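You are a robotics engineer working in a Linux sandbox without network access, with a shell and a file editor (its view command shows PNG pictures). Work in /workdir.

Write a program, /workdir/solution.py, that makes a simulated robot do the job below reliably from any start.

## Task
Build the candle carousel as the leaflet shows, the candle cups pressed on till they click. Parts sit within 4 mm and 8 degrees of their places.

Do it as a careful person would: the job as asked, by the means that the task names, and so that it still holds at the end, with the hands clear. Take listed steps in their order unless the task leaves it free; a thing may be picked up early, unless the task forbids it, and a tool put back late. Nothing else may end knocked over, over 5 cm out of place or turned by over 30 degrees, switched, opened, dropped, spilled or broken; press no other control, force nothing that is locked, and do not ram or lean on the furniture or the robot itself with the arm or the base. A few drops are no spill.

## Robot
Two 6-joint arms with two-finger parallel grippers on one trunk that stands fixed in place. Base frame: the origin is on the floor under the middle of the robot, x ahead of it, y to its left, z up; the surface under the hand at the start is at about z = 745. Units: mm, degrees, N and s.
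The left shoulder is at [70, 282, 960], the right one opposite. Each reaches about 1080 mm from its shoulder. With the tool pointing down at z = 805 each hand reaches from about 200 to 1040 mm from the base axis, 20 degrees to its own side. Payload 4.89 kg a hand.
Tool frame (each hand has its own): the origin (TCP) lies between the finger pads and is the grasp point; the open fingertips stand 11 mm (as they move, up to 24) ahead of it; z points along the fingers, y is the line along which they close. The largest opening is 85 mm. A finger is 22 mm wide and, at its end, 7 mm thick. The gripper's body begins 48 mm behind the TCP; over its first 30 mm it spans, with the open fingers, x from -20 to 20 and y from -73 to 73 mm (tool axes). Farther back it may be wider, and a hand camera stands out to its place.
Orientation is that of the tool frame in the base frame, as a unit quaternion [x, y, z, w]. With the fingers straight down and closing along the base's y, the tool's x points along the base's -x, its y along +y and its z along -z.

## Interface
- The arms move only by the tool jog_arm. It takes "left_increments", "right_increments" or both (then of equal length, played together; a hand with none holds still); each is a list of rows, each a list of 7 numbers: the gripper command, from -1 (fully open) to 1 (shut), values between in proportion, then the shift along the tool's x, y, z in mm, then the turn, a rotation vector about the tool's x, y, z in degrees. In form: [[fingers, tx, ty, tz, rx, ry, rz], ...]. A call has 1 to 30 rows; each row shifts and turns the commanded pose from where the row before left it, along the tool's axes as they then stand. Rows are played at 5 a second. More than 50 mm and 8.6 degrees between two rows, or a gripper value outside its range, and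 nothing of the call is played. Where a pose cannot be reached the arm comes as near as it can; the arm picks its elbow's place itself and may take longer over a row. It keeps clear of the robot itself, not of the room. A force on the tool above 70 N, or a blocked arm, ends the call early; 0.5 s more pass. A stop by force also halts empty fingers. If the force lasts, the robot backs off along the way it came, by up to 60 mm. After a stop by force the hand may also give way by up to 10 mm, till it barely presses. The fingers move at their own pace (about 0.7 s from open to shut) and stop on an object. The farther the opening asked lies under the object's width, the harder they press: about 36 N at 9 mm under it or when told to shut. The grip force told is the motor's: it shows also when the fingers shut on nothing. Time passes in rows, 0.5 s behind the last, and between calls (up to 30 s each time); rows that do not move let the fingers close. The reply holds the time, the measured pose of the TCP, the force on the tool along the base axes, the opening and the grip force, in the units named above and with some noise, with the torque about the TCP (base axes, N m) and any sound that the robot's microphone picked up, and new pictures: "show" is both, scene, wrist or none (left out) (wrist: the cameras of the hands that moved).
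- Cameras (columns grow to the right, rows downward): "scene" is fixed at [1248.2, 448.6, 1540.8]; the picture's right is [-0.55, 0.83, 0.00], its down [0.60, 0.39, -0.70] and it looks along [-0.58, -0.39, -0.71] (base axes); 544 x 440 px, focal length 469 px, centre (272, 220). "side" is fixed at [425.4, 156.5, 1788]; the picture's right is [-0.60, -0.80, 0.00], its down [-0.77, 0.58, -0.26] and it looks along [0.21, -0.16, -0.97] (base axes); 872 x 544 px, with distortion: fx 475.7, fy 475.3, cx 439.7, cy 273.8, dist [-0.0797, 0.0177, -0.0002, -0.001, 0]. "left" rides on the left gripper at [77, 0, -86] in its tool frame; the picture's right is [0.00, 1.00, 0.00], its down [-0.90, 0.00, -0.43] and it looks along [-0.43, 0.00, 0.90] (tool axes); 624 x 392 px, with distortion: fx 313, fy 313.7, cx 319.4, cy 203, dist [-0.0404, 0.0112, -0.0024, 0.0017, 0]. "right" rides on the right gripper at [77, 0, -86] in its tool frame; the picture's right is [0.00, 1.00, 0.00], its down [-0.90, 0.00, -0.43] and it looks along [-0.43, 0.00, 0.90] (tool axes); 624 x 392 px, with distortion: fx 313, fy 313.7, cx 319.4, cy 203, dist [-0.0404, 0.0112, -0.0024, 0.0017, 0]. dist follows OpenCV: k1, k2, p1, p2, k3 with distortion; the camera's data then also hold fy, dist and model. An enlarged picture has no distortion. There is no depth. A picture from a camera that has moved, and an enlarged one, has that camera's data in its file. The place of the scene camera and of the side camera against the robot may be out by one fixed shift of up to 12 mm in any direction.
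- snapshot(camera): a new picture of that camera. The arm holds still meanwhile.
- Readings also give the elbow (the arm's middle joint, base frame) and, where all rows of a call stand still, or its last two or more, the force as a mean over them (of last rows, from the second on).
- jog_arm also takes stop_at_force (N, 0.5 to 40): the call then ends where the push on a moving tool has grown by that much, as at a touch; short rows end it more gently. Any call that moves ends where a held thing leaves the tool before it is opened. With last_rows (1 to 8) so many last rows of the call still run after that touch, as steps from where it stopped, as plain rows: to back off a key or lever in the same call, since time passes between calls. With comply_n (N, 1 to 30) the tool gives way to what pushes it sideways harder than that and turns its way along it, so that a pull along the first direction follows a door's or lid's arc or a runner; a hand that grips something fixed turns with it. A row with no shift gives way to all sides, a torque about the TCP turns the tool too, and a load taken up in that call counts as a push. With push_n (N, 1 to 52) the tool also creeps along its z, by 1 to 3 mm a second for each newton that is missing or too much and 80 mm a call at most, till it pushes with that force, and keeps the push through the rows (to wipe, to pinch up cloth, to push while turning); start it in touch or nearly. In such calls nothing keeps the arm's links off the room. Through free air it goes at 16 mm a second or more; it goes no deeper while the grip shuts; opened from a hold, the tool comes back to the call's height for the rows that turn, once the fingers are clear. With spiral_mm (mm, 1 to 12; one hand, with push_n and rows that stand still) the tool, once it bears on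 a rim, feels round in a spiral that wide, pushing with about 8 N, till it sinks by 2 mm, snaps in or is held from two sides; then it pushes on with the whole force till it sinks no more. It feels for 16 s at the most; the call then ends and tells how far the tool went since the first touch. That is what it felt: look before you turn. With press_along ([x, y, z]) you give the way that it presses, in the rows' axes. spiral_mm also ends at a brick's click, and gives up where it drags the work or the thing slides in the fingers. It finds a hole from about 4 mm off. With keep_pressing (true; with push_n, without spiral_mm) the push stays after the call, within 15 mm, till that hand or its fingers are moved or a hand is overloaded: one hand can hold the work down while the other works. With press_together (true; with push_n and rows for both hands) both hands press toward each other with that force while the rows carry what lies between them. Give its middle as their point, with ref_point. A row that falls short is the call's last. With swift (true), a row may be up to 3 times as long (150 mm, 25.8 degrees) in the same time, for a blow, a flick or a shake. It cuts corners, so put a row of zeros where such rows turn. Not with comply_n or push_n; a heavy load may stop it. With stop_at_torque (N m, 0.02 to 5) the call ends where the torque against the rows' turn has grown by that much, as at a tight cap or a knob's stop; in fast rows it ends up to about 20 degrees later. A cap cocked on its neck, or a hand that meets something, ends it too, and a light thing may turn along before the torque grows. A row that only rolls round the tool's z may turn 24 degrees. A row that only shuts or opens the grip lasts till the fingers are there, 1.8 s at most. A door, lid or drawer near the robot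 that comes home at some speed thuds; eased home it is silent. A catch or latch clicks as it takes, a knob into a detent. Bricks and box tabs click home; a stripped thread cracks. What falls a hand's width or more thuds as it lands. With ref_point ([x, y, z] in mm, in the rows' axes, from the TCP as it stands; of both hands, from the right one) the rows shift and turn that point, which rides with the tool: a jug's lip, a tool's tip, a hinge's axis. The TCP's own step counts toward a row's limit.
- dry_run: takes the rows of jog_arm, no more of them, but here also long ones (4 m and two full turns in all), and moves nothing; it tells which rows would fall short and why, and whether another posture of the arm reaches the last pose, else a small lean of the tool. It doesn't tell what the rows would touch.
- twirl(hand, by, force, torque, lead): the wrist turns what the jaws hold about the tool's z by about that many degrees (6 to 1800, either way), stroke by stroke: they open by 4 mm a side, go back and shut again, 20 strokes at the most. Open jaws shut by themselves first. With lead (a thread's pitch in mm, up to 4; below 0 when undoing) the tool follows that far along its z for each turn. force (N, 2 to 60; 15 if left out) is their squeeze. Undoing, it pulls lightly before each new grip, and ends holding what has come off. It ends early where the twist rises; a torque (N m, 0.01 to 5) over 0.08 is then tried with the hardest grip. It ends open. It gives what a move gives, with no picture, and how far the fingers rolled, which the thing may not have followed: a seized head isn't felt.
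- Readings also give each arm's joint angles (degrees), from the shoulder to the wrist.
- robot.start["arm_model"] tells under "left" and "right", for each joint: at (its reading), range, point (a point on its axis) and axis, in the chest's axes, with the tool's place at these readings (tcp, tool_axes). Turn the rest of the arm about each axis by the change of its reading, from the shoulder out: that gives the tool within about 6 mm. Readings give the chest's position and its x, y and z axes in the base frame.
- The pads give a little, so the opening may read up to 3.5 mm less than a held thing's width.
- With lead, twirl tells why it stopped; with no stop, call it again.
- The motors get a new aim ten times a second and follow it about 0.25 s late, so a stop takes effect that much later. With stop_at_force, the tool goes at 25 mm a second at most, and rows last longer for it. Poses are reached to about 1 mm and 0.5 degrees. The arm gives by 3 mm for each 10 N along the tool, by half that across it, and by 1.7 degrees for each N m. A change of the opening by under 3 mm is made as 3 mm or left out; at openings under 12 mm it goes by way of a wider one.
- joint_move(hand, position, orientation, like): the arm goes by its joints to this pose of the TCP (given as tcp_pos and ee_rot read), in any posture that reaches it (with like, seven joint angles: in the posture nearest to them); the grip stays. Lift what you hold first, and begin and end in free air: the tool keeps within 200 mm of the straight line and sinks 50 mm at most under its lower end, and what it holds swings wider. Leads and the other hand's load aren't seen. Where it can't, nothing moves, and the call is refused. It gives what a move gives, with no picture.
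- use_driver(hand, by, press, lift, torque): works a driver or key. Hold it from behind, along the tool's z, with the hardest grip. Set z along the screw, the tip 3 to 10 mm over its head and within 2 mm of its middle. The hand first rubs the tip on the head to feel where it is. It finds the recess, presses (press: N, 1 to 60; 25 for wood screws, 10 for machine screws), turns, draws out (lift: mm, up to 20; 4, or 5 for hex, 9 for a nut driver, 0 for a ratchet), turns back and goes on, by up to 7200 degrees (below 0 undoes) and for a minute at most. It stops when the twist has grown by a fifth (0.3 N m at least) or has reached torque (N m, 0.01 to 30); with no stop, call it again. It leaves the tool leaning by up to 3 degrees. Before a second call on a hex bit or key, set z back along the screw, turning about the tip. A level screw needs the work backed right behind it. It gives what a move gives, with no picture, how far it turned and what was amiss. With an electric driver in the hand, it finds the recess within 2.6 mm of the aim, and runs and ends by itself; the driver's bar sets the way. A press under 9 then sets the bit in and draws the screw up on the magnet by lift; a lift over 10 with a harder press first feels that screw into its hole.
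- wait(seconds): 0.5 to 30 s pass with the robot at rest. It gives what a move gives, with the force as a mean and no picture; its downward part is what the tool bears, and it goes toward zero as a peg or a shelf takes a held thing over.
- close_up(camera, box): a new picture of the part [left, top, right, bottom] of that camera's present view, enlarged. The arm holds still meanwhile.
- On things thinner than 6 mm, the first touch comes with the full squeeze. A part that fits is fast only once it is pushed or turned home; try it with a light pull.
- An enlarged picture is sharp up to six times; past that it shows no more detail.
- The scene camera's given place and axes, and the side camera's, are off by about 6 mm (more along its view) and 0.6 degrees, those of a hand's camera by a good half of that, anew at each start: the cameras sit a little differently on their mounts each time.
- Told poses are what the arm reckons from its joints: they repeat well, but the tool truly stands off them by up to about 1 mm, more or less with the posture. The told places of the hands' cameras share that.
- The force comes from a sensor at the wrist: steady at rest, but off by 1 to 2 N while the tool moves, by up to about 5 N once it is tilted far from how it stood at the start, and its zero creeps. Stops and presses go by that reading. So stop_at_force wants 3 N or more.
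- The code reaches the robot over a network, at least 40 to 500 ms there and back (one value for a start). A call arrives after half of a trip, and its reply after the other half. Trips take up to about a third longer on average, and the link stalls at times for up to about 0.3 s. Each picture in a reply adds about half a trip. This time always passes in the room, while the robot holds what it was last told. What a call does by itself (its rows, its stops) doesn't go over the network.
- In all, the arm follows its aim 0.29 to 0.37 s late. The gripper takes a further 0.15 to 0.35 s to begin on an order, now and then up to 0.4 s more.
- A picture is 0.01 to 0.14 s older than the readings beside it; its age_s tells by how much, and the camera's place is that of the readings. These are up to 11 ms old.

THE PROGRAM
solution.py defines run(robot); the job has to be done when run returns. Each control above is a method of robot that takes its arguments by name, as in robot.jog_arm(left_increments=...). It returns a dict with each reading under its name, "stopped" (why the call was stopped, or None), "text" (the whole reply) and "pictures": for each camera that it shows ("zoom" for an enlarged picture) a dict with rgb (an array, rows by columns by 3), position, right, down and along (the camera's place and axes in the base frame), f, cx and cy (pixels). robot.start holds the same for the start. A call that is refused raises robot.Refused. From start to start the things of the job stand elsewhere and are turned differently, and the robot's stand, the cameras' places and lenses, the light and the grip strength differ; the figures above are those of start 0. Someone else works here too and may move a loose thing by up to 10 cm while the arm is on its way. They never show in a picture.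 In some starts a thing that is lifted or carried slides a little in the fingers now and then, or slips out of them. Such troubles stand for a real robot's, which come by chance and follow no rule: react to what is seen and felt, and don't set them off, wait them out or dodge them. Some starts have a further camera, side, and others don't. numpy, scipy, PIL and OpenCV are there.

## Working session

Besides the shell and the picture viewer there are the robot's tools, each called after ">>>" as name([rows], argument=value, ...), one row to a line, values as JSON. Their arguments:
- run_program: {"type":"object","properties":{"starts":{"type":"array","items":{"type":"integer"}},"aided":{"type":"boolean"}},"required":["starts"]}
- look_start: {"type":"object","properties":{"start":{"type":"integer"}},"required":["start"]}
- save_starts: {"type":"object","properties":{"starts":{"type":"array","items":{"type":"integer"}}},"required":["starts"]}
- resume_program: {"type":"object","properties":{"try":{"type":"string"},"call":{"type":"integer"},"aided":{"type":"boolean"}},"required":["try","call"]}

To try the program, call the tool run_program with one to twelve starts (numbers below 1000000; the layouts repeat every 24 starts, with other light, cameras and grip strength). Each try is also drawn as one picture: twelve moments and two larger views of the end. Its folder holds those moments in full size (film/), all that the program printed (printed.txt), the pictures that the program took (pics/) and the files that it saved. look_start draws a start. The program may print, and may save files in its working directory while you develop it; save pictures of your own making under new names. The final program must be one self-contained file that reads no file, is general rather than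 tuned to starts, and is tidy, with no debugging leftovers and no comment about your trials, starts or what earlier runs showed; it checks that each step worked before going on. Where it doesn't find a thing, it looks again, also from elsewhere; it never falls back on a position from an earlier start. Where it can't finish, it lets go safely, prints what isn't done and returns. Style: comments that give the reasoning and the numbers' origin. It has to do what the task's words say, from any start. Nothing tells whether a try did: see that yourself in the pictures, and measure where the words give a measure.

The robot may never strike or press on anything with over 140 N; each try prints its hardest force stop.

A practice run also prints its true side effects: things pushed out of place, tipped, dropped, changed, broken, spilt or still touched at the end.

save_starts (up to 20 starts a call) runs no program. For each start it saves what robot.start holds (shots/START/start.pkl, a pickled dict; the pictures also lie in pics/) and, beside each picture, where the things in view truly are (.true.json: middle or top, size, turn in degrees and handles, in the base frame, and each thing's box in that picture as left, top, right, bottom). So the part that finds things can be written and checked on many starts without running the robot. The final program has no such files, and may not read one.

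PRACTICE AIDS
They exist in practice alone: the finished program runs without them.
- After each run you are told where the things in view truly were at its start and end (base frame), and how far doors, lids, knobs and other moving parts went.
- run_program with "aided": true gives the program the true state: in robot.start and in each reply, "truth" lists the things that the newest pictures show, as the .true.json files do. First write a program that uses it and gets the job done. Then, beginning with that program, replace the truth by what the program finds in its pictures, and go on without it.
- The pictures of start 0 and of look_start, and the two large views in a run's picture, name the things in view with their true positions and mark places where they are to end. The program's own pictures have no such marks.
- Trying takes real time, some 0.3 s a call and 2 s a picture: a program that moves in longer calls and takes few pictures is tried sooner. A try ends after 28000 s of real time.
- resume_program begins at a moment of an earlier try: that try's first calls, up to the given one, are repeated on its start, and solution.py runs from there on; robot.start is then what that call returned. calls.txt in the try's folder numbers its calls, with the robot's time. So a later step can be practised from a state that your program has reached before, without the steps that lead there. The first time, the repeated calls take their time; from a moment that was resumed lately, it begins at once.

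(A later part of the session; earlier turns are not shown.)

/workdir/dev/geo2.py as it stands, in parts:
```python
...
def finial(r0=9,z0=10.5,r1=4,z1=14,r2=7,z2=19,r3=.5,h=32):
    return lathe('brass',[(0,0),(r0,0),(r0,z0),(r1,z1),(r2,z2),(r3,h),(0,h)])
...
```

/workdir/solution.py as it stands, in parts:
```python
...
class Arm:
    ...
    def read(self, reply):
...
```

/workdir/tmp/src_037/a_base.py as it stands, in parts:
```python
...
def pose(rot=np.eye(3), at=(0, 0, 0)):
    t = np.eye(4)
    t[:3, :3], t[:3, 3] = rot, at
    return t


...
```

```bash
cd /workdir && cat src/f_room.py src/g_layout.py
```

```text
# ---------------------------------------------------------------------------------------------
# What is where, and how an arm gets about between it.
# ---------------------------------------------------------------------------------------------

MARGIN = 10.0  # free space round the hand on its travels; it cuts corners a little
TIGHTEST = 1.5  # the least gap on slow moves: places are known to about 1 mm
GROUND_GRACE = 1.5  # A fingertip that brushes the mat upsets nothing, so gaps to the ground count as this much wider.


class Thing:
    """A part or a fixture. A part in the carousel has a parent, and rides with it."""

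    def __init__(self, kind, shape, t):
        self.kind, self.shape, self.pose = kind, shape, t
        self.parent = self.seat = None
        self.tries = 0
        self.regrasp = False  # whether, once in a hand, it is to be put down again for a better grasp

    @property
    def centre(self):
        return move(self.pose, self.shape.middle)

    def outline(self, margin=0.0):
        """A few points round the thing, for a camera to aim at."""
        points = self.shape.corners[::len(self.shape.corners) // 40 + 1]
        return move(self.pose, points + margin * unit(points - self.shape.middle))

    def touches(self, other):
        """A loose part counts from 5 mm off, as it does no harm to brush it in passing."""
        gap = 5 if other.kind in KIT and not other.parent else 2
        return self.shape.nearest(move(inv(self.pose) @ other.pose, other.shape.points)[None], gap)[0] < gap

    def rides_on(self, other):
        return self.parent is not None and (self.parent is other or self.parent.rides_on(other))


class Room:
    def __init__(self, arms, mat):
        self.arms = arms
        self.base = Thing("base", BASE, mat @ BASE_ON_MAT)
        self.parts = [self.base]  # and the parts that are known, but for one in a hand
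        self.ghosts = []  # parts that were not found where they had been
        self.tried = []  # where parts have been put down since the carousel last grew
        # Until they have been looked at, the leaflet may be anywhere behind the mat, and the 140 mm spindle anywhere.
        self.leaflet = box("white", (160, 600), (-500, 500), (-10, 330), 100).placed(mat)
        self.clutter = 160.0
        self.lay_out(mat)

    def lay_out(self, mat):
        self.mat = mat
        self.fixtures = [Thing("fixture", shape, mat @ t) for shape, t in FIXTURES]
        self.ground = (MAT + TABLE).placed(mat)
        self.walls = WALLS.placed(mat)

    def things(self, *but):
        return [thing for thing in self.fixtures + self.parts if thing not in but]

    def blockers(self, *but):
        return [(thing.shape, thing.pose) for thing in self.things(*but)]

    def strike(self, part):
        """Takes a part as missing. It may only have been overlooked, so travel still goes round its place."""
        self.parts.remove(part)
        self.ghosts.append(part)

    def set_pose(self, thing, t):
        change = t @ inv(thing.pose)
        for other in self.parts:
            if other is thing or other.rides_on(thing):
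                other.pose = change @ other.pose

    def floor(self, points):
        """The height of the base, the mat or the table under each point."""
        local = move(inv(self.mat), points)
        on_mat = np.all(np.abs(local[..., :2]) <= MAT.high[:2], -1)
        return self.mat[2, 3] - MAT_THICKNESS * ~on_mat + BASE_TOP * (self.from_axis(points) < 86)

    def from_edge(self, points):
        """How far these points lie behind the table's front edge."""
        return move(inv(self.mat), points)[..., 0] - TABLE.low[0]

    def from_axis(self, points):
        """How far these points lie from the carousel's axis."""
        return norm((points - self.base.centre)[..., :2])

    def exposure(self, points):
        """From 0 to about 1, the harm of a fall from these points: off the table, or into the carousel."""
        scatter = 90 + 0.5 * (points[..., 2] - self.mat[2, 3])
        return (np.maximum(1 - self.from_edge(points) / scatter, 0)
                + 0.35 * np.clip((150 - self.from_axis(points)) / 60, 0, 1))

    def elbow_room(self, arm, tools):
        """Quick test of many tool poses: the free space between the arm's links and walls, table and leaflet."""
        q, balls = arm.kin.solve(tools)
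        good = arm.kin.usable(q)
        gaps = np.full(len(tools), -99.0)
        found = [shape.nearest(balls[good], 2 * BALL) for shape in (self.walls, self.ground, self.leaflet)]
        gaps[good] = np.min(found, 0) - BALL - arm.berth
        return gaps

    def above_clutter(self, tools, opening, held=None):
        """Whether hand and load pass over any loose part, even one that has been moved since it was seen."""
        points = gripper(round(opening)).corners
        if held:
            points = np.vstack([points, move(held[1], held[0].shape.corners)])
        return (points @ tools[:, 2, :3].T + tools[:, 2, 3]).min(0) >= self.mat[2, 3] + self.clutter

    def gaps(self, arm, tools, opening, held=None, things=None, touching=()):
        """The free space round arm, hand and load at each tool pose, up to 15 mm; -99 if out of reach.

        things: on a slow move, what to keep clear of. The load may then touch the leaflet and those in `touching`.
        """
        cap = 15.0
        gaps = self.elbow_room(arm, tools)
        good = gaps > -99
        if not good.any():
            return gaps
        tools = tools[good]
        hand = gripper(round(opening))
        outline = move_each(tools, np.vstack([hand.points[::3], hand.corners]))
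        balls = arm.kin.solve(tools)[1]
        found = [gaps[good], self.ground.nearest(outline, cap) + GROUND_GRACE]
        found += [shape.nearest(outline, cap) for shape in (self.walls, self.leaflet)]
        if held and things is None:
            found.append(self.leaflet.nearest(move_each(tools @ held[1], held[0].shape.corners), cap) + MARGIN / 2)
        for other in self.arms:
            if other is not arm:  # Even if it is out now, it will have drawn back by then.
                theirs = np.vstack([other.kin.solve(other.rest[None])[1][0], move(other.rest, hand.corners)])
                mine = np.concatenate([balls, move_each(tools, hand.corners)], 1)
                found.append(norm(mine[:, :, None] - theirs).min((1, 2)) - 2 * BALL - MARGIN)
        back = inv(tools)
        for thing in self.things() + self.ghosts if things is None else things:
            size, centre = thing.shape.radius + cap, thing.centre
            if norm(balls - centre).min() < size + BALL:
                found.append(thing.shape.nearest(move(inv(thing.pose), balls), cap + BALL) - BALL)
            bodies = [(hand, back)]
            if held and thing not in touching:
                bodies.append((held[0].shape, inv(held[1]) @ back))
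            for body, frames in bodies:
                near = body.nearest(move_each(frames, centre[None]), size) < size
                if near.any():
                    found.append(np.full(len(tools), cap))
                    found[-1][near] = body.nearest(move_each(frames[near] @ thing.pose, thing.shape.points), cap)
        gaps[good] = np.min(found, 0)
        return gaps

    def shaft(self, arm, tool, way, opening, things, held=None, touching=(), least=TIGHTEST):
        """The straight move from a tool pose into free air, and the tightest gap on it (-99 if under `least`)."""
        moves = np.r_[0, 3, 6, np.arange(10, 220, 10)][:, None] * way
        tools = np.array([shift(m) @ tool for m in moves])
        high = self.above_clutter(tools, opening, held)
        tightest, further = np.inf, [*touching, *self.ghosts]  # Only the end has to be clear of these too.
        for first, last in ((0, 4), (4, 11), (11, 17), (17, len(moves))):
            for k, gap in enumerate(self.gaps(arm, tools[first:last], opening, held, things, touching), first):
                tightest = min(tightest, gap)
                if tightest < least:
                    return moves[k], -99.0
                if high[k] and gap >= MARGIN and self.gaps(arm, tools[k:k + 1], opening, held, further)[0] >= MARGIN:
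                    return moves[k], tightest
        return moves[-1], -99.0

    def free_leg(self, arm, a, b):
        """Rows for a straight move through free air, or None. Near a low or tight end, the way may be so too."""
        path = np.array([a, *arm.kin.glide(a, b)])
        low = ~self.above_clutter(path, arm.opening, arm.held)
        if np.any(low & (norm(path[:, :2, 3] - a[:2, 3]) > 30) & (norm(path[:, :2, 3] - b[:2, 3]) > 30)):
            return None
        for measure in (lambda: self.elbow_room(arm, path), lambda: self.gaps(arm, path, arm.opening, arm.held)):
            gaps = measure()
            rising, sinking = (np.cumprod(g < MARGIN - 1).astype(bool) & (g >= max(g[0], -20) - 1)
                               for g in (gaps, gaps[::-1]))
            if not np.all(((gaps >= MARGIN - 1) | rising | sinking[::-1])[2:]):
                return None
        return thinned(a, list(path[1:]), 30 if arm.held else 45)

    def route(self, arm, goal):
        """Rows that take the tool through free air to the goal, as directly as may be; None if there is no way.

        A detour has a corner near each end: higher up, drawn toward the shoulder, or farther from the walls.
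        """
        def detours(t):
            back = unit((arm.kin.shoulder - t[:3, 3]) * [1, 1, 0])
            inward = -self.mat[:3, 1] * np.sign(move(inv(self.mat), t[:3, 3])[1])
            lifts = max(arm.aim[2, 3], goal[2, 3]) - t[2, 3] + np.array([0, 30, 70, 120, 180, 260])
            moves = np.array(corners([0, *lifts], (0, 60, 200), (0, 60, 140))) @ [Z, back, inward]
            vias = np.array([shift(m) @ t for m in np.unique(moves, axis=0)])
            vias = vias[self.above_clutter(vias, arm.opening, arm.held) & (self.elbow_room(arm, vias) > MARGIN)]
            return vias[self.gaps(arm, vias, arm.opening, arm.held) >= MARGIN]

        if self.gaps(arm, goal[None], arm.opening, arm.held)[0] < 0:
            return None
        direct = self.free_leg(arm, arm.aim, goal)
        if direct:
            return direct
        firsts, lasts = detours(arm.aim), detours(goal)
        a, b = firsts[:, None, :3, 3], lasts[None, :, :3, 3]
        lengths = norm(a - arm.aim[:3, 3]) + norm(b - a) + norm(goal[:3, 3] - b)
        if arm.held:
            lengths += 300 * (self.exposure(a) + self.exposure(b))
        first_leg = functools.lru_cache(None)(lambda i: self.free_leg(arm, arm.aim, firsts[i]))
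        last_leg = functools.lru_cache(None)(lambda k: self.free_leg(arm, lasts[k], goal))
        for _ in range(150):
            if not np.isfinite(lengths).any():
                break
            i, k = np.unravel_index(lengths.argmin(), lengths.shape)
            if not first_leg(i):
                lengths[i] = np.inf
            elif not last_leg(k):
                lengths[:, k] = np.inf
            elif middle := self.free_leg(arm, firsts[i], lasts[k]):
                return first_leg(i) + middle + last_leg(k)
            else:  # Ways close to a blocked one are likely to be blocked too.
                lengths += 50 * (norm(a - a[i]) < 50) + 50 * (norm(b - b[:, k]) < 50)
                lengths[i, k] = np.inf
        return None

    def outlooks(self, arm, points, turns, count, but=(), distances=(150, 190, 240, 300, 380), across=None):
        """Up to `count` tool poses from which the hand camera sees these points well, from different sides.

        turns: the tool's orientations to choose from, the favourite first.
        but: the things that the points belong to.
        across: a direction to look square to, as far as may be.
        """
        centre, points = (points.min(0) + points.max(0)) / 2, points[::len(points) // 100 + 1]
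        lens, camera = arm.lens, CAMERA @ arm.mount
        rays = unit(corners(np.linspace(-0.6, 0.6, 5), np.linspace(-0.45, 0.45, 5), [1]))
        spots = move(camera, np.concatenate([d * rays for d in distances]))
        tools = np.array([pose(r[:3, :3], centre - r[:3, :3] @ spot) for r in turns for spot in spots])
        merit = -np.repeat(np.minimum(np.arange(len(turns)), 1) * 0.5, len(spots)) - arm.shyness(tools)
        if arm.held:
            merit -= 2.5 * self.exposure(tools[:, :3, 3])
        good = self.above_clutter(tools, arm.opening, arm.held) & (self.elbow_room(arm, tools) > MARGIN)
        tools, merit = tools[good], merit[good]
        if not len(tools):
            return []
        local = move_each(inv(tools), points).reshape(-1, 3)
        q = move(inv(camera), local)
        seen = np.all(np.abs(q[:, :2]) < q[:, 2:] * np.array(lens["rgb"].shape[1::-1]) * 0.46 / lens["f"], 1)
        load = [(arm.held[0].shape, arm.held[1])] if arm.held else []
        for shape, t in [(fingers(round(arm.opening)), np.eye(4)), *load]:
            seen[seen] = ~shape.hides(move(inv(t), local[seen]), move(inv(t), camera[:3, 3]), 2)
        eyes = (tools @ camera)[:, :3, 3]
        seen = seen.reshape(len(tools), -1)
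        merit += 2 * seen.mean(1) - norm(eyes - centre) / 400
        if across is not None:
            merit += 3 * norm(np.cross(unit(eyes - centre), across))
        merit[seen.mean(1) < 0.4] = -np.inf
        chosen, checked, blockers = [], np.zeros(len(tools), bool), self.blockers(*but)
        while len(chosen) < count and np.isfinite(merit).any():
            angles = [angle_between(eyes - centre, eyes[k] - centre) for k in chosen]
            apart = np.min([np.full(len(eyes), 35.0), *angles], 0)
            merit[apart < 10] = -np.inf
            order = [k for k in np.argsort(-merit - apart / 35) if np.isfinite(merit[k])]
            if order and checked[order[0]]:
                chosen.append(order[0])
                continue
            some = [k for k in order if not checked[k]][:8]  # The slow tests are run on the best few alone.
            checked[some] = True
            for k, gap in zip(some, self.gaps(arm, tools[some], arm.opening, arm.held)):
                merit[k] -= np.inf if gap < MARGIN else 2 * np.mean(seen[k] & hidden(points, eyes[k], blockers))
        return [tools[k] for k in chosen]


# ---------------------------------------------------------------------------------------------
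# Finding the mat and the leaflet, and how a hand camera truly sits.
# ---------------------------------------------------------------------------------------------

def whole_view(picture):
    """A view from a camera's whole picture, with the lens distortion taken out."""
    if picture.get("dist") is None:
        return View(picture)
    lens, plain = (np.array([[picture["f"], 0, picture["cx"]], [0, fy, picture["cy"]], [0, 0, 1]])
                   for fy in (picture.get("fy", picture["f"]), picture["f"]))
    return View({**picture, "rgb": cv2.undistort(picture["rgb"], lens, np.array(picture["dist"]), None, plain)})


def find_mat(views):
    """The mat's pose to about 10 mm, or None: a teal oblong with the base near its middle, in a plan of the room."""
    cell, height = 8.0, TABLE_HEIGHT + MAT_THICKNESS
    plan = np.array(corners(np.arange(-300, 1600, cell), np.arange(-1300, 1300, cell), [height]))
    teal = np.zeros(len(plan), bool)
    for view in views:
        light, red, blue = sample(tones(cv2.blur(view.rgb, (3, 3))), view.project(plan)).T
        teal |= view.sees(plan) & (red < -0.12) & (np.abs(blue) < -0.45 * red) & (light < 5.05)
    plan = plan.reshape(len(np.unique(plan[:, 0])), -1, 3)
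    steps = np.arange(-62, 63) * cell
    best, found = 0.25 * np.prod(2 * MAT.high[:2] / cell), None
    for yaw in np.arange(-90, 90, 1.5):
        local = move(turn(Z, -yaw), corners(steps, steps, [0]))
        outside = np.max(np.abs(local[:, :2]) - MAT.high[:2], 1)
        wanted = np.where((outside < 0) & (norm(local - BASE_ON_MAT[:3, 3]) > BASE.high[0]), 1.0, -1.0) * (outside < 40)
        score = cv2.filter2D(teal.reshape(plan.shape[:2]).astype(np.float32), -1, wanted.reshape(len(steps), -1),
                             borderType=cv2.BORDER_CONSTANT)
        if score.max() > best:
            best, found = score.max(), shift(plan.reshape(-1, 3)[score.argmax()]) @ turn(Z, yaw)
    return found


def fit_mount(base, doubt, views):
    """How a hand camera sits on its mount, and where the base is, from views of the base.

    The base stands still while the hand turns about it, so only the true mount agrees with all views.
    doubt: how many mm the base's given height may be out.
    """
    guess, prior, mount = base, belief((15, 15, doubt), (0.1, 0.1, 5)), np.eye(4)
    for view in views:
        view.camera = view.told
    for reach in (18, 14, 10, 7, 5, 5, 3, 3, 2, 2, 1.2, 1.2, 0.7, 0.7, 0.5):
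        info, pull = np.zeros((12, 12)), np.zeros(12)
        info[:6, :6], info[6:, 6:] = prior, belief(4, 0.5)
        pull[:6], pull[6:] = prior @ offset(guess, base), info[6:, 6:] @ offset(np.eye(4), mount)
        for view in views:
            pivot, rot = base[:3, 3], view.camera[:3, :3]
            h, g = edge_terms(*visible_edges(BASE, base, view), base, view, reach, pivot)
            # Moving the camera looks the same as moving the base the other way.
            effect = np.block([[rot, -skew(pivot - view.eye) @ rot], [np.zeros((3, 3)), rot]])
            rows = np.hstack([np.eye(6), -effect])
            info, pull = info + rows.T @ h @ rows, pull + rows.T @ g
        step = np.linalg.solve(info, pull)
        base = nudged(base, step[:6], base[:3, 3])
        mount = mount @ nudged(np.eye(4), step[6:], np.zeros(3))
        for view in views:
            view.camera = view.told @ mount
    return mount, base


def stereo_points(a, b):
    """Where the features that two views share lie in space."""
    sift = cv2.SIFT_create(contrastThreshold=0.02)
    (spots_a, looks_a), (spots_b, looks_b) = (sift.detectAndCompute(cv2.cvtColor(v.rgb, cv2.COLOR_RGB2GRAY), None)
                                              for v in (a, b))
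    if min(len(spots_a), len(spots_b)) < 2:
        return np.zeros((0, 3))
    pairs = np.array([(spots_a[m.queryIdx].pt, spots_b[m.trainIdx].pt)
                      for m, second in cv2.BFMatcher().knnMatch(looks_a, looks_b, k=2)
                      if m.distance < 0.8 * second.distance]).reshape(-1, 2, 2)
    u, v = a.rays(pairs[:, 0]), b.rays(pairs[:, 1])
    square = np.cross(u, v)
    depth = np.sum(np.cross(b.eye - a.eye, v) * square, 1) / np.maximum(norm(square) ** 2, 1e-9)
    meet = np.abs(unit(square) @ (b.eye - a.eye)) < 1.5
    return (a.eye + depth[:, None] * u)[meet & (depth > 0)]


def find_leaflet(views, mat):
    """The room that the leaflet and its easel take up, or None. Its print gives points on its plane."""
    found = [stereo_points(*two) for two in itertools.combinations(views, 2)]
    points = move(inv(mat), np.vstack([np.zeros((0, 3)), *found]))
    points = points[np.all((points > [140, -450, 15]) & (points < [550, 450, 300]), 1)]
    if len(points) < 60:
        return None
    a, b, c = points[np.random.default_rng(0).integers(len(points), size=(3, 200))]
    normals = unit(np.cross(b - a, c - a))
    flat = np.abs(normals @ points.T - np.sum(normals * a, 1, keepdims=True)) < 3
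    flat &= np.abs(normals[:, 2:] - 0.5) < 0.3  # The easel leans back, so its normal points a little upward.
    points = points[flat[flat.sum(1).argmax()]]
    if len(points) < 50:
        return None
    middle = points.mean(0)
    normal = np.linalg.svd(points - middle, full_matrices=False)[2][2]
    side = unit(np.cross(Z, normal))
    up = np.cross(normal, side) * np.sign(np.cross(normal, side)[2])
    foot = middle - up * (middle[2] + MAT_THICKNESS) / up[2]
    # The sheet is 420 mm wide and reaches 305 mm up the slope; the print ends 10 mm short of its sides.
    first, last = np.percentile((points - foot) @ side, [0.5, 99.5])
    ends = (min(last + 10 - 420, first - 10), max(first - 10 + 420, last + 10))
    section = [0 * Z, 305 * up, 200 * unit(up * [1, 1, 0])]
    return hull("white", [foot + end * side + p for end in ends for p in section], 50).placed(mat)
```

```bash
cd /workdir && cat src/h_find.py; cat dev/build.py
```

```text
# ---------------------------------------------------------------------------------------------
# Finding loose parts: colour proposes, edges decide.
# ---------------------------------------------------------------------------------------------

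# Each paint's tones less the mat's, and their spread over light and shade, as measured on the parts.
# Taking off the mat's tones takes off the camera's brightness and colour cast.
PAINTS = {"teal": ((0, 0, 0), (0.35, 0.04, 0.04)),
          "white": ((0.58, 0.295, 0.012), (0.28, 0.03, 0.032)),
          "beige": ((0.55, 0.34, -0.075), (0.4, 0.035, 0.03)),
          "brass": ((-0.05, 0.43, -0.65), (0.6, 0.2, 0.19)),
          "brown": ((-0.05, 0.5, -0.125), (0.3, 0.055, 0.06)),
          "wood": ((-0.05, 0.44, -0.22), (0.45, 0.075, 0.05)),
          "green": ((-0.32, -0.085, -0.205), (0.25, 0.05, 0.04)),
          "red": ((-0.4, 1.1, 0), (0.4, 0.24, 0.06))}  # Steel mirrors the mat and has no colour to go by.
TELLING_PAINT = {"cup": "brass", "spindle": "brass", "turntable": "white", "tree": "green", "candle": "red",
                 "hub": "brown", "vane": "beige", "finial": "brass"}

# The ways in which each part comes to rest. A vane looks nearly the same upside down, which is told apart
# from close by; it lies on its blade, leans on something, or stands on the end of its block.
ON_END = turn(Y, -90)
DISC_TILTS = (0, 35, -35, 80)  # Which side is up is told by the boss and the pegs.
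RESTS = {kind: [turn(Y, tilt) for tilt in tilts] for kind, tilts in
         {"cup": (0, 30, -30, 97, -97, 180), "spindle": (0, 92.7), "turntable": DISC_TILTS, "tree": (0, 95, -95),
          "candle": (0, 90, -90), "hub": DISC_TILTS, "finial": (0, 92, -92)}.items()}
RESTS["vane"] = [turn(Y, 8) @ turn(X, -27), turn(X, 33), turn(Y, -9) @ turn(X, 90), ON_END]


def mat_tint(views, mat, blockers):
    """The mat's tones in the pictures of one camera."""
    points = move(mat, MAT.skin[MAT.skin[:, 5] > 0.9, :3])
    return np.median(np.vstack([sample(tones(view.rgb), view.project(points[view.sees(points, blockers)]))
                                for view in views]), 0)


@functools.lru_cache(None)
def coated(shape, paint):
    """The piece of a shape that has one paint."""
    own = shape.paint == paint
    solids = list(itertools.compress(shape.solids, shape.coats == paint))
    return Shape(solids, [paint], shape.edges[:0], shape.skin[own], shape.paint[own])


class Evidence:
    """For one view: how much more each pixel looks like a paint than like what is known to be there."""

    def __init__(self, view, room, known):
        self.view = view
        rgb = cv2.pyrDown(view.rgb)
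        self.tones = tones(rgb) - view.tint.astype(np.float32)
        self.burnt = (rgb.max(2) > 250) & (rgb.min(2) > 215)  # Overexposed, either of the pale paints looks like this.
        rows, columns = (np.arange(0, n, 2) for n in self.tones.shape[:2])
        uv = 2.0 * np.stack(np.meshgrid(columns, rows), -1).reshape(-1, 2) + 1
        floor = view.at_height(uv, room.mat[2, 3] - MAT_THICKNESS)

        def mask(inside):
            """Enlarged to the size of the tones, and grown a little, as no outline is exact."""
            grown = cv2.dilate(inside.reshape(len(rows), -1).astype(np.uint8), np.ones((3, 3)))
            return np.kron(grown, np.ones((2, 2), np.float32))[:len(self.tones), :self.tones.shape[1]]

        local = move(inv(room.mat), floor)
        on_mat = hidden(floor, view.eye, [(MAT, room.mat)])
        beyond = np.any(((local < TABLE.low) | (local > TABLE.high))[:, :2], 1) | (view.rays(uv)[:, 2] > 0)
        self.counts = 1 - mask(hidden(floor, view.eye, [*view.blockers, (room.leaflet, np.eye(4))]))
        self.backdrop = np.maximum.reduce([self.likeness("teal") * mask(on_mat), self.likeness("white") * mask(~on_mat),
                                           0.3 + 0.4 * mask(beyond)])
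        for paint in PAINTS:
            covered = hidden(floor, view.eye, [(coated(shape, paint), t) for shape, t in known if paint in shape.coats])
            if covered.any():
                self.backdrop = np.maximum(self.backdrop, self.likeness(paint) * mask(covered))

    def likeness(self, *paints):
        """From 0 to 1, how much each pixel looks like one of these paints."""
        misses = [np.square((self.tones - mean) / spread) @ np.ones(3, np.float32)
                  for mean, spread in np.float32([PAINTS[paint] for paint in paints if paint in PAINTS])]
        return np.maximum(1 / (1 + (np.min(misses, 0) / 6) ** 2), self.burnt & ("white" in paints or "beige" in paints))

    @functools.lru_cache(24)
    def chart(self, paints):
        return cv2.merge([(self.likeness(*paints) - self.backdrop) * self.counts, self.counts])

    def at(self, paints, points):
        """The evidence at these points, from -1 to 1, and 1 where the view can tell at all."""
        return sample(self.chart(paints), self.view.project(points) / 2)


# These parts look nearly the same upside down, and go into their seats that way too.
FLIPS = {"candle": shift(55 * Z) @ turn(X, 180), "vane": shift(15 * Z) @ turn(X, 180)}
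EVEN_VANE = make_vane(7.5)


def blade_odds(t, views, blockers):
    """A vane's blade sits 0.5 mm above the middle of its block, and nothing else tells which way up it is.

    So a vane with its blade in the middle is fitted, and the pull on the blade's root along the slot is summed.
    As the two ways lie 1 mm apart, that pull is the logarithm of the odds. Each view
    gets a pose of its own, because the cameras' places are not known as finely as that.
    """
    odds, prior = 0.0, belief(1, 2)
    t = fit(EVEN_VANE, t, views, belief(1, 3), 0.9, blockers)
    for view in views:
        own = fit(EVEN_VANE, t, [view], prior, 0.6, blockers)
        edges = visible_edges(EVEN_VANE, own, view, blockers)[0]
        root, block = edges[(edges[:, 0] > 7.6) & (edges[:, 0] < 35)], edges[edges[:, 0] <= 7.6]
        (h, g), (block_h, block_g) = (edge_terms(some, np.ones(len(some)), own, view, 0.9, move(own, EVEN_VANE.middle))
                                      for some in (root, block))
        step = np.linalg.solve(h + block_h + prior, g + block_g + prior @ offset(t, own, EVEN_VANE.middle))
        odds += (g - h @ step)[:3] @ own[:3, 2]
    return odds


def way_up_odds(kind, t, views, blockers):
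    """Over 0 if close views show a part at pose t rather than flipped; beyond 3 either way, that is sure.

    Where they show nothing, a part is taken to be right side up.
    """
    shape, odds = SHAPES[kind], 0.3 * t[2, 2]
    views = [view for view in views if view.scale(t[:3, 3]) > 2]
    if kind == "vane":
        return odds + blade_odds(t, views, blockers)
    this, flipped = (support(shape, fit(shape, guess, views, belief(1, 2), 1.5, blockers), views, blockers)
                     for guess in (t, t @ FLIPS[kind]))
    return odds + 30 * (this - flipped)  # A candle's tip and wick make up about a tenth of its edges.


def right_way_up(kind, t, views, blockers):
    if way_up_odds(kind, t, views, blockers) >= 0:
        return t
    return fit(SHAPES[kind], t @ FLIPS[kind], views, belief(1, 2), 1.5, blockers)


@functools.lru_cache(None)
def crown(disc):
    """A disc with the edges of its boss and pegs alone."""
    return Shape(disc.solids, disc.coats, disc.edges[disc.edges[:, 2] > 7], disc.skin, disc.paint)


def look_alikes(shape, t):
    """Sets of poses in which a lying round part covers much the same place.

    A squat one may point any way. A long one may lie end for end, and with either end propped up.
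    """
    middle = move(t, shape.middle)
    if shape.radius < 20:
        return [[turn_about(middle, Z, yaw) @ t for yaw in range(0, 360, 15)]]
    return [[turn_about(middle, np.cross(Z, t[:3, 2]), way + pitch) @ shift(rise * Z) @ t @ shift(slide * Z)
             for slide, rise in corners(range(-8, 9, 4), (-3, 0, 3))] for way, pitch in corners((0, 180), (-15, 0, 15))]


class Sighting:
    """A part at a pose, with the share of its edges and of its colour that the views confirm."""

    def __init__(self, kind, t, edges, colour):
        self.kind, self.pose, self.edges, self.colour = kind, t, edges, colour
        self.centre = move(t, SHAPES[kind].middle)
        self.score = edges + 0.5 * colour

    def __bool__(self):
        return bool(self.edges > 0.45 and self.score > 0.65)


def overlap(shape, t, other, other_pose, slack):
    """Whether half of one shape lies inside the other, or within `slack` mm of it."""
    if norm(move(t, shape.middle) - move(other_pose, other.middle)) > shape.radius + other.radius:
        return False
    return any(np.mean(a.distance(move(frame, b.skin[:, :3])) < slack) > 0.5
               for a, b, frame in ((shape, other, inv(t) @ other_pose), (other, shape, inv(other_pose) @ t)))


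@functools.lru_cache(None)
def coloured_skin(shape):
    """Some 130 of a shape's skin points that have a colour, and its paints."""
    skin = shape.skin[np.isin(shape.paint, list(PAINTS))]
    return np.random.default_rng(0).permutation(skin)[:130], tuple(sorted(set(shape.paint)))


class Finder:
    """Looks through some views for parts; the things in `but` are not taken as known."""

    def __init__(self, room, views, but=()):
        known = room.blockers(*but)
        self.room, self.views, self.known = room, views, known
        self.evidence = functools.lru_cache(None)(lambda view: Evidence(view, room, known))
        self.random = np.random.default_rng(1)

    def best_views(self, point):
        near = point + np.array(corners((-12, 12), (-12, 12), (-6, 6)))
        merits = [view.sees(near).mean() ** 2 * view.scale(point) for view in self.views]
        return [self.views[k] for k in np.argsort(merits)[::-1][:4] if merits[k] > 0]

    def colour(self, shape, poses, views):
        """For each pose: the evidence for the shape's paints, summed over its picture, and its mean."""
        skin, paints = coloured_skin(shape)
        points = move_each(poses, skin[:, :3]).astype(np.float32)
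        total = np.zeros((len(poses), 2))
        for view in views:
            toward = np.einsum("ij,ijk->ik", unit(view.eye - points[:, 0]), poses[:, :3, :3])
            facing = np.maximum(toward @ skin[:, 3:].T, 0)
            if len(poses) == 1:  # too slow for many
                facing *= ~hidden(points[0] + skin[:, 3:] @ poses[0, :3, :3].T, view.eye, self.known)
            total += (facing[:, None] @ self.evidence(view).at(paints, points))[:, 0]
        return total[:, 0], total[:, 0] / np.maximum(total[:, 1], 3)

    def judge(self, kind, t, views=None):
        shape = SHAPES[kind]
        views = self.best_views(move(t, shape.middle)) if views is None else views
        return Sighting(kind, t, support(shape, t, views, self.known), self.colour(shape, t[None], views)[1][0])

    def seeds(self, paint, low, high):
        """Places where the views agree on a paint, the clearest first, in a box of the mat's frame."""
        xs, ys = np.arange(low[0], high[0], 3.0), np.arange(low[1], high[1], 3.0)
        # Parts lie on the table, the mat, a stand or the base, or on a disc of the carousel.
        discs = [part.pose[:3, 3] for part in self.room.parts if part.parent and part.kind in PEG_PERIOD]
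        heights = [-2, 7, 16, 26] + [disc[2] - self.room.mat[2, 3] + 13 for disc in discs]
        points = move(self.room.mat, np.stack(np.meshgrid(xs, ys, heights, indexing="ij"), -1))
        borne = points[..., 2] > self.room.floor(points)
        for k, disc in enumerate(discs, 4):
            borne[:, :, k] = norm(points[:, :, k] - disc) < 90
        total = sum((self.evidence(view).at((paint,), points) for view in self.views), np.zeros((*borne.shape, 2)))
        # Another part's paint in front of the place gives -0.3, and is not to count against it.
        layers = (total[..., 0] + 0.3 * total[..., 1]) / np.maximum(total[..., 1], 1.6) * borne
        layers = cv2.GaussianBlur(layers.astype(np.float32), (0, 0), 1.2).reshape(layers.shape)
        strength, points = layers.ravel(), points.reshape(-1, 3)
        order = np.flatnonzero(strength > 0.36)
        order = order[np.argsort(-strength[order])]
        while len(order):
            yield points[order[0]]
            order = order[norm((points[order] - points[order[0]]) * [1, 1, 0.3]) > 14]

    def guess(self, kind, rest, seed, views):
        """The pose near one way of resting that covers the most colour round a seed, by trial and selection."""
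        shape, random = SHAPES[kind], self.random
        own = shape.skin[shape.paint == TELLING_PAINT[kind], :3]
        # Round parts are listed lying both ways, so half a turn covers them.
        count, span, firm = (700, 2 * np.pi, 0.04) if kind == "vane" else (250, np.pi, 0.2)
        poses = np.tile(rest, (count, 1, 1))
        poses[:, :3, :3] = Rotation.from_euler("z", random.uniform(0, span, (count, 1))).as_matrix() @ rest[:3, :3]
        poses[:, :3, 3] = seed - np.einsum("ijk,ik->ij", poses[:, :3, :3], own[random.integers(len(own), size=count)])
        for size in shape.radius / 40 * np.array([5, 4, 3, 0, 0, 0, 0]) + [1.5, 1.2, 1, 1.5, 1, 0.7, 0]:
            feet = move_each(poses, shape.corners[::len(shape.corners) // 60 + 1])
            gap = (feet[..., 2] - self.room.floor(feet)).min(1)
            poses[:, 2, 3] -= np.minimum(gap, 0)
            askew = angle_between(poses[:, 2, :3], rest[2, :3])
            merit = self.colour(shape, poses, views)[0]
            merit -= np.abs(merit) * (firm * (askew / 25) ** 2 + 0.002 * np.clip(gap, 0, 20))
            poses = poses[np.tile(np.argsort(-merit)[:6], 25)]
            spread = size * np.r_[1, 1, 0.7, np.array([1, 1, 1.5]) / max(shape.radius, 25)]
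            steps = random.normal(size=(len(poses), 6)) * spread
            steps[:6] = 0
            middles = move_each(poses, shape.middle[None])[:, 0]
            poses[:, :3, :3] = Rotation.from_rotvec(steps[:, 3:]).as_matrix() @ poses[:, :3, :3]
            poses[:, :3, 3] = middles + steps[:, :3] - poses[:, :3, :3] @ shape.middle
        return poses[0]

    def refine(self, kind, t, views, reach=3.0):
        """A pose fitted to the edges. With a reach over 2 mm, other ways round are tried as well."""
        shape = SHAPES[kind]
        if kind == "spindle" and reach > 2:  # Its colour gives only the place of its collar.
            collar = move(t, COLLAR_TOP * Z)
            turns = [turn(Z, a) @ RESTS[kind][1] for a in np.arange(0, 360, 2.5)] if t[2, 2] < 0.7 else [np.eye(4)]
            t = max((shift(collar) @ r @ shift(-COLLAR_TOP * Z) for r in turns),
                    key=lambda t: support(shape, t, views[:2], slack=2))
        t = fit(shape, t, views, belief(3, 8), reach, self.known)
        if kind in PEG_PERIOD:
            sides = [t, t @ shift(6 * Z) @ turn(X, 180)] if reach > 2 else [t]
            t = max((self.pegs_fitted(kind, t, views) for t in sides), key=lambda t: self.side_merit(kind, t, views))
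        if kind == "vane" and reach > 2 and 0.35 < support(shape, t, views, self.known) < 0.78:
            # Seen from above, a blade fits at several rolls; but the right one confirms 0.8 of the edges or more.
            rolled = (t @ turn_about(7.5 * Z, X, roll) for roll in (0, -18, 18))
            t = max((fit(shape, guess, views, belief(3, 8), reach, self.known) for guess in rolled),
                    key=lambda t: support(shape, t, views, self.known))
        if kind in FLIPS:
            t = right_way_up(kind, t, views, self.known)
        return self.judge(kind, t, views)

    def pegs_fitted(self, kind, t, views):
        """A disc's pose with its pegs tried all round."""
        turns = [t @ turn(Z, a) for a in np.arange(0, PEG_PERIOD[kind], 4)]
        t = max(turns, key=lambda t: support(crown(SHAPES[kind]), t, views[:2], self.known, 1.2))
        return fit(SHAPES[kind], t, views, belief(2, 3), 1.5, self.known)

    def side_merit(self, kind, t, views):
        """A disc counts as upside down only if no boss and pegs show, and if there is room for them underneath."""
        feet = move(t, SHAPES[kind].corners)
        if np.min(feet[:, 2] - self.room.floor(feet)) < -6:
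            return -1.0
        return max(support(crown(SHAPES[kind]), t, views, self.known), 0.3 * (t[2, 2] < -0.5))

    def explain(self, kinds, seed):
        """Sightings of these kinds at a seed."""
        views = self.best_views(seed)
        guesses = [(kind, self.guess(kind, rest, seed, views)) for kind in kinds for rest in RESTS[kind]]
        covers = [self.colour(SHAPES[kind], t[None], views)[1][0] for kind, t in guesses]
        return self.sightings([g for g, cover in zip(guesses, covers) if cover > max(0.2, 0.6 * max(covers))], views)

    def sightings(self, guesses, views):
        """What comes of some guesses (kind, pose). Colour tells where a part lies, but hardly which way it points."""
        seen = [self.refine(kind, t, views) for kind, t in guesses]
        if all(s.edges < 0.6 for s in seen):
            for kind, t in guesses:
                if kind in ("cup", "tree", "candle", "finial") and abs(t[2, 2]) < 0.95:
                    for poses in look_alikes(SHAPES[kind], t):
                        best = max(poses, key=lambda t: support(SHAPES[kind], t, views[:2], slack=1.8))
                        seen.append(self.refine(kind, best, views))
        return seen

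    def find(self, wanted, low, high):
        """The best sightings in a box of the mat's frame; `wanted` tells how many of each kind at most."""
        seen = []
        for paint in sorted({TELLING_PAINT[kind] for kind in wanted}):
            # Cup and finial are both brass, so either is tried against the other.
            kinds = [kind for kind in KIT if TELLING_PAINT[kind] == paint and (kind in wanted or kind != "spindle")]
            fresh = (seed for seed in self.seeds(paint, low, high) if not any(
                s.edges > 0.6 and SHAPES[s.kind].distance(move(inv(s.pose), seed[None]))[0] < 9 for s in seen))
            for seed in itertools.islice(fresh, 4 + 3 * sum(wanted.get(kind, 0) for kind in kinds)):
                seen += filter(None, self.explain(kinds, seed))
        chosen = []
        for s in sorted(seen, key=lambda s: -s.score):
            taken = [(*other, 1) for other in self.known] + [(SHAPES[c.kind], c.pose, 5) for c in chosen]
            if (sum(c.kind == s.kind for c in chosen) < wanted.get(s.kind, 0)
                    and not any(overlap(SHAPES[s.kind], s.pose, *other) for other in taken)):
                chosen.append(s)
        return chosen
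import sys,glob
src=''.join(open(f).read() for f in sorted(glob.glob('/workdir/src/*.py')))
for f in sys.argv[1:]: src+='\n\n'+open(f).read()
open('/workdir/solution.py','w').write(src)
```

```bash
cd /workdir && python3 - <<'E'
p='src/a_base.py'
s=open(p).read()
doc='''"""Builds the candle carousel in the leaflet's order: cups, spindle, turntable, trees, candles, hub, vanes, finial.

Every part is modelled as a few convex solids. Colour tells where a part may lie, and fitting its edges in
pictures from the hand cameras gives its pose. A grasp is chosen that serves both to take the part and to seat it;
if there is none, the part is first put down another way round. Hold and seat are measured again just before a
part goes in, and the result is looked at afterward. What has slipped or been moved is looked for and taken anew.
"""

'''
if not s.startswith('"""'):
    open(p,'w').write(doc+s)
E
export OMP_NUM_THREADS=1 OPENBLAS_NUM_THREADS=1; python3 dev/build.py && dev/smoke.sh 2>&1 | tail -2; awk 'length>120' solution.py; wc -l solution.py; grep -nE "open\(|pickle|truth|import os|import sys|print\(|trial|start [0-9]|debug|earlier run" solution.py; md5sum solution.py; cp solution.py tmp/final_038.py; cat dev/smoke.sh
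```

```text
Not done, as no hand camera gets a clear view of the base. Not in the carousel: 3 x cup, 1 x spindle, 1 x turntable, 3 x tree, 3 x candle, 1 x hub, 6 x vane, 1 x finial.
2584 solution.py
1404:        """The pose near one way of resting that covers the most colour round a seed, by trial and selection."""
2553:                print(f"Setback: {trouble}.")
2579:        print("The carousel is built.")
2582:        print(f"Not done, as {reason}. Not in the carousel: {left}.")
a3745e90fa19438431753ad9487c82b7  solution.py
#!/bin/bash
# runs solution.py against the kinematic stand-in (grey pictures): it must end tidily with "Not done"
cd /workdir/tmp; OMP_NUM_THREADS=1 python3 - <<'E'
import sys,runpy
sys.path.insert(0,'/workdir/dev')
from fake import Fake
runpy.run_path('/workdir/solution.py')['run'](Fake(0))
E
```

```bash
cd /workdir && sed -i 's/round a seed, by trial and selection\./round a seed, by variation and selection./' src/h_find.py && export OMP_NUM_THREADS=1 OPENBLAS_NUM_THREADS=1; python3 dev/build.py && dev/smoke.sh 2>&1 | tail -1; awk 'length>120' solution.py; md5sum solution.py; cp solution.py tmp/final_038.py; ls runs | sed 's/.*start//' | sort -n | uniq | tail -5
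```

```text
Not done, as no hand camera gets a clear view of the base. Not in the carousel: 3 x cup, 1 x spindle, 1 x turntable, 3 x tree, 3 x candle, 1 x hub, 6 x vane, 1 x finial.
76a16639190bef7be4b54970d088dee7  solution.py
2419
2420
2421
2422
2423
```

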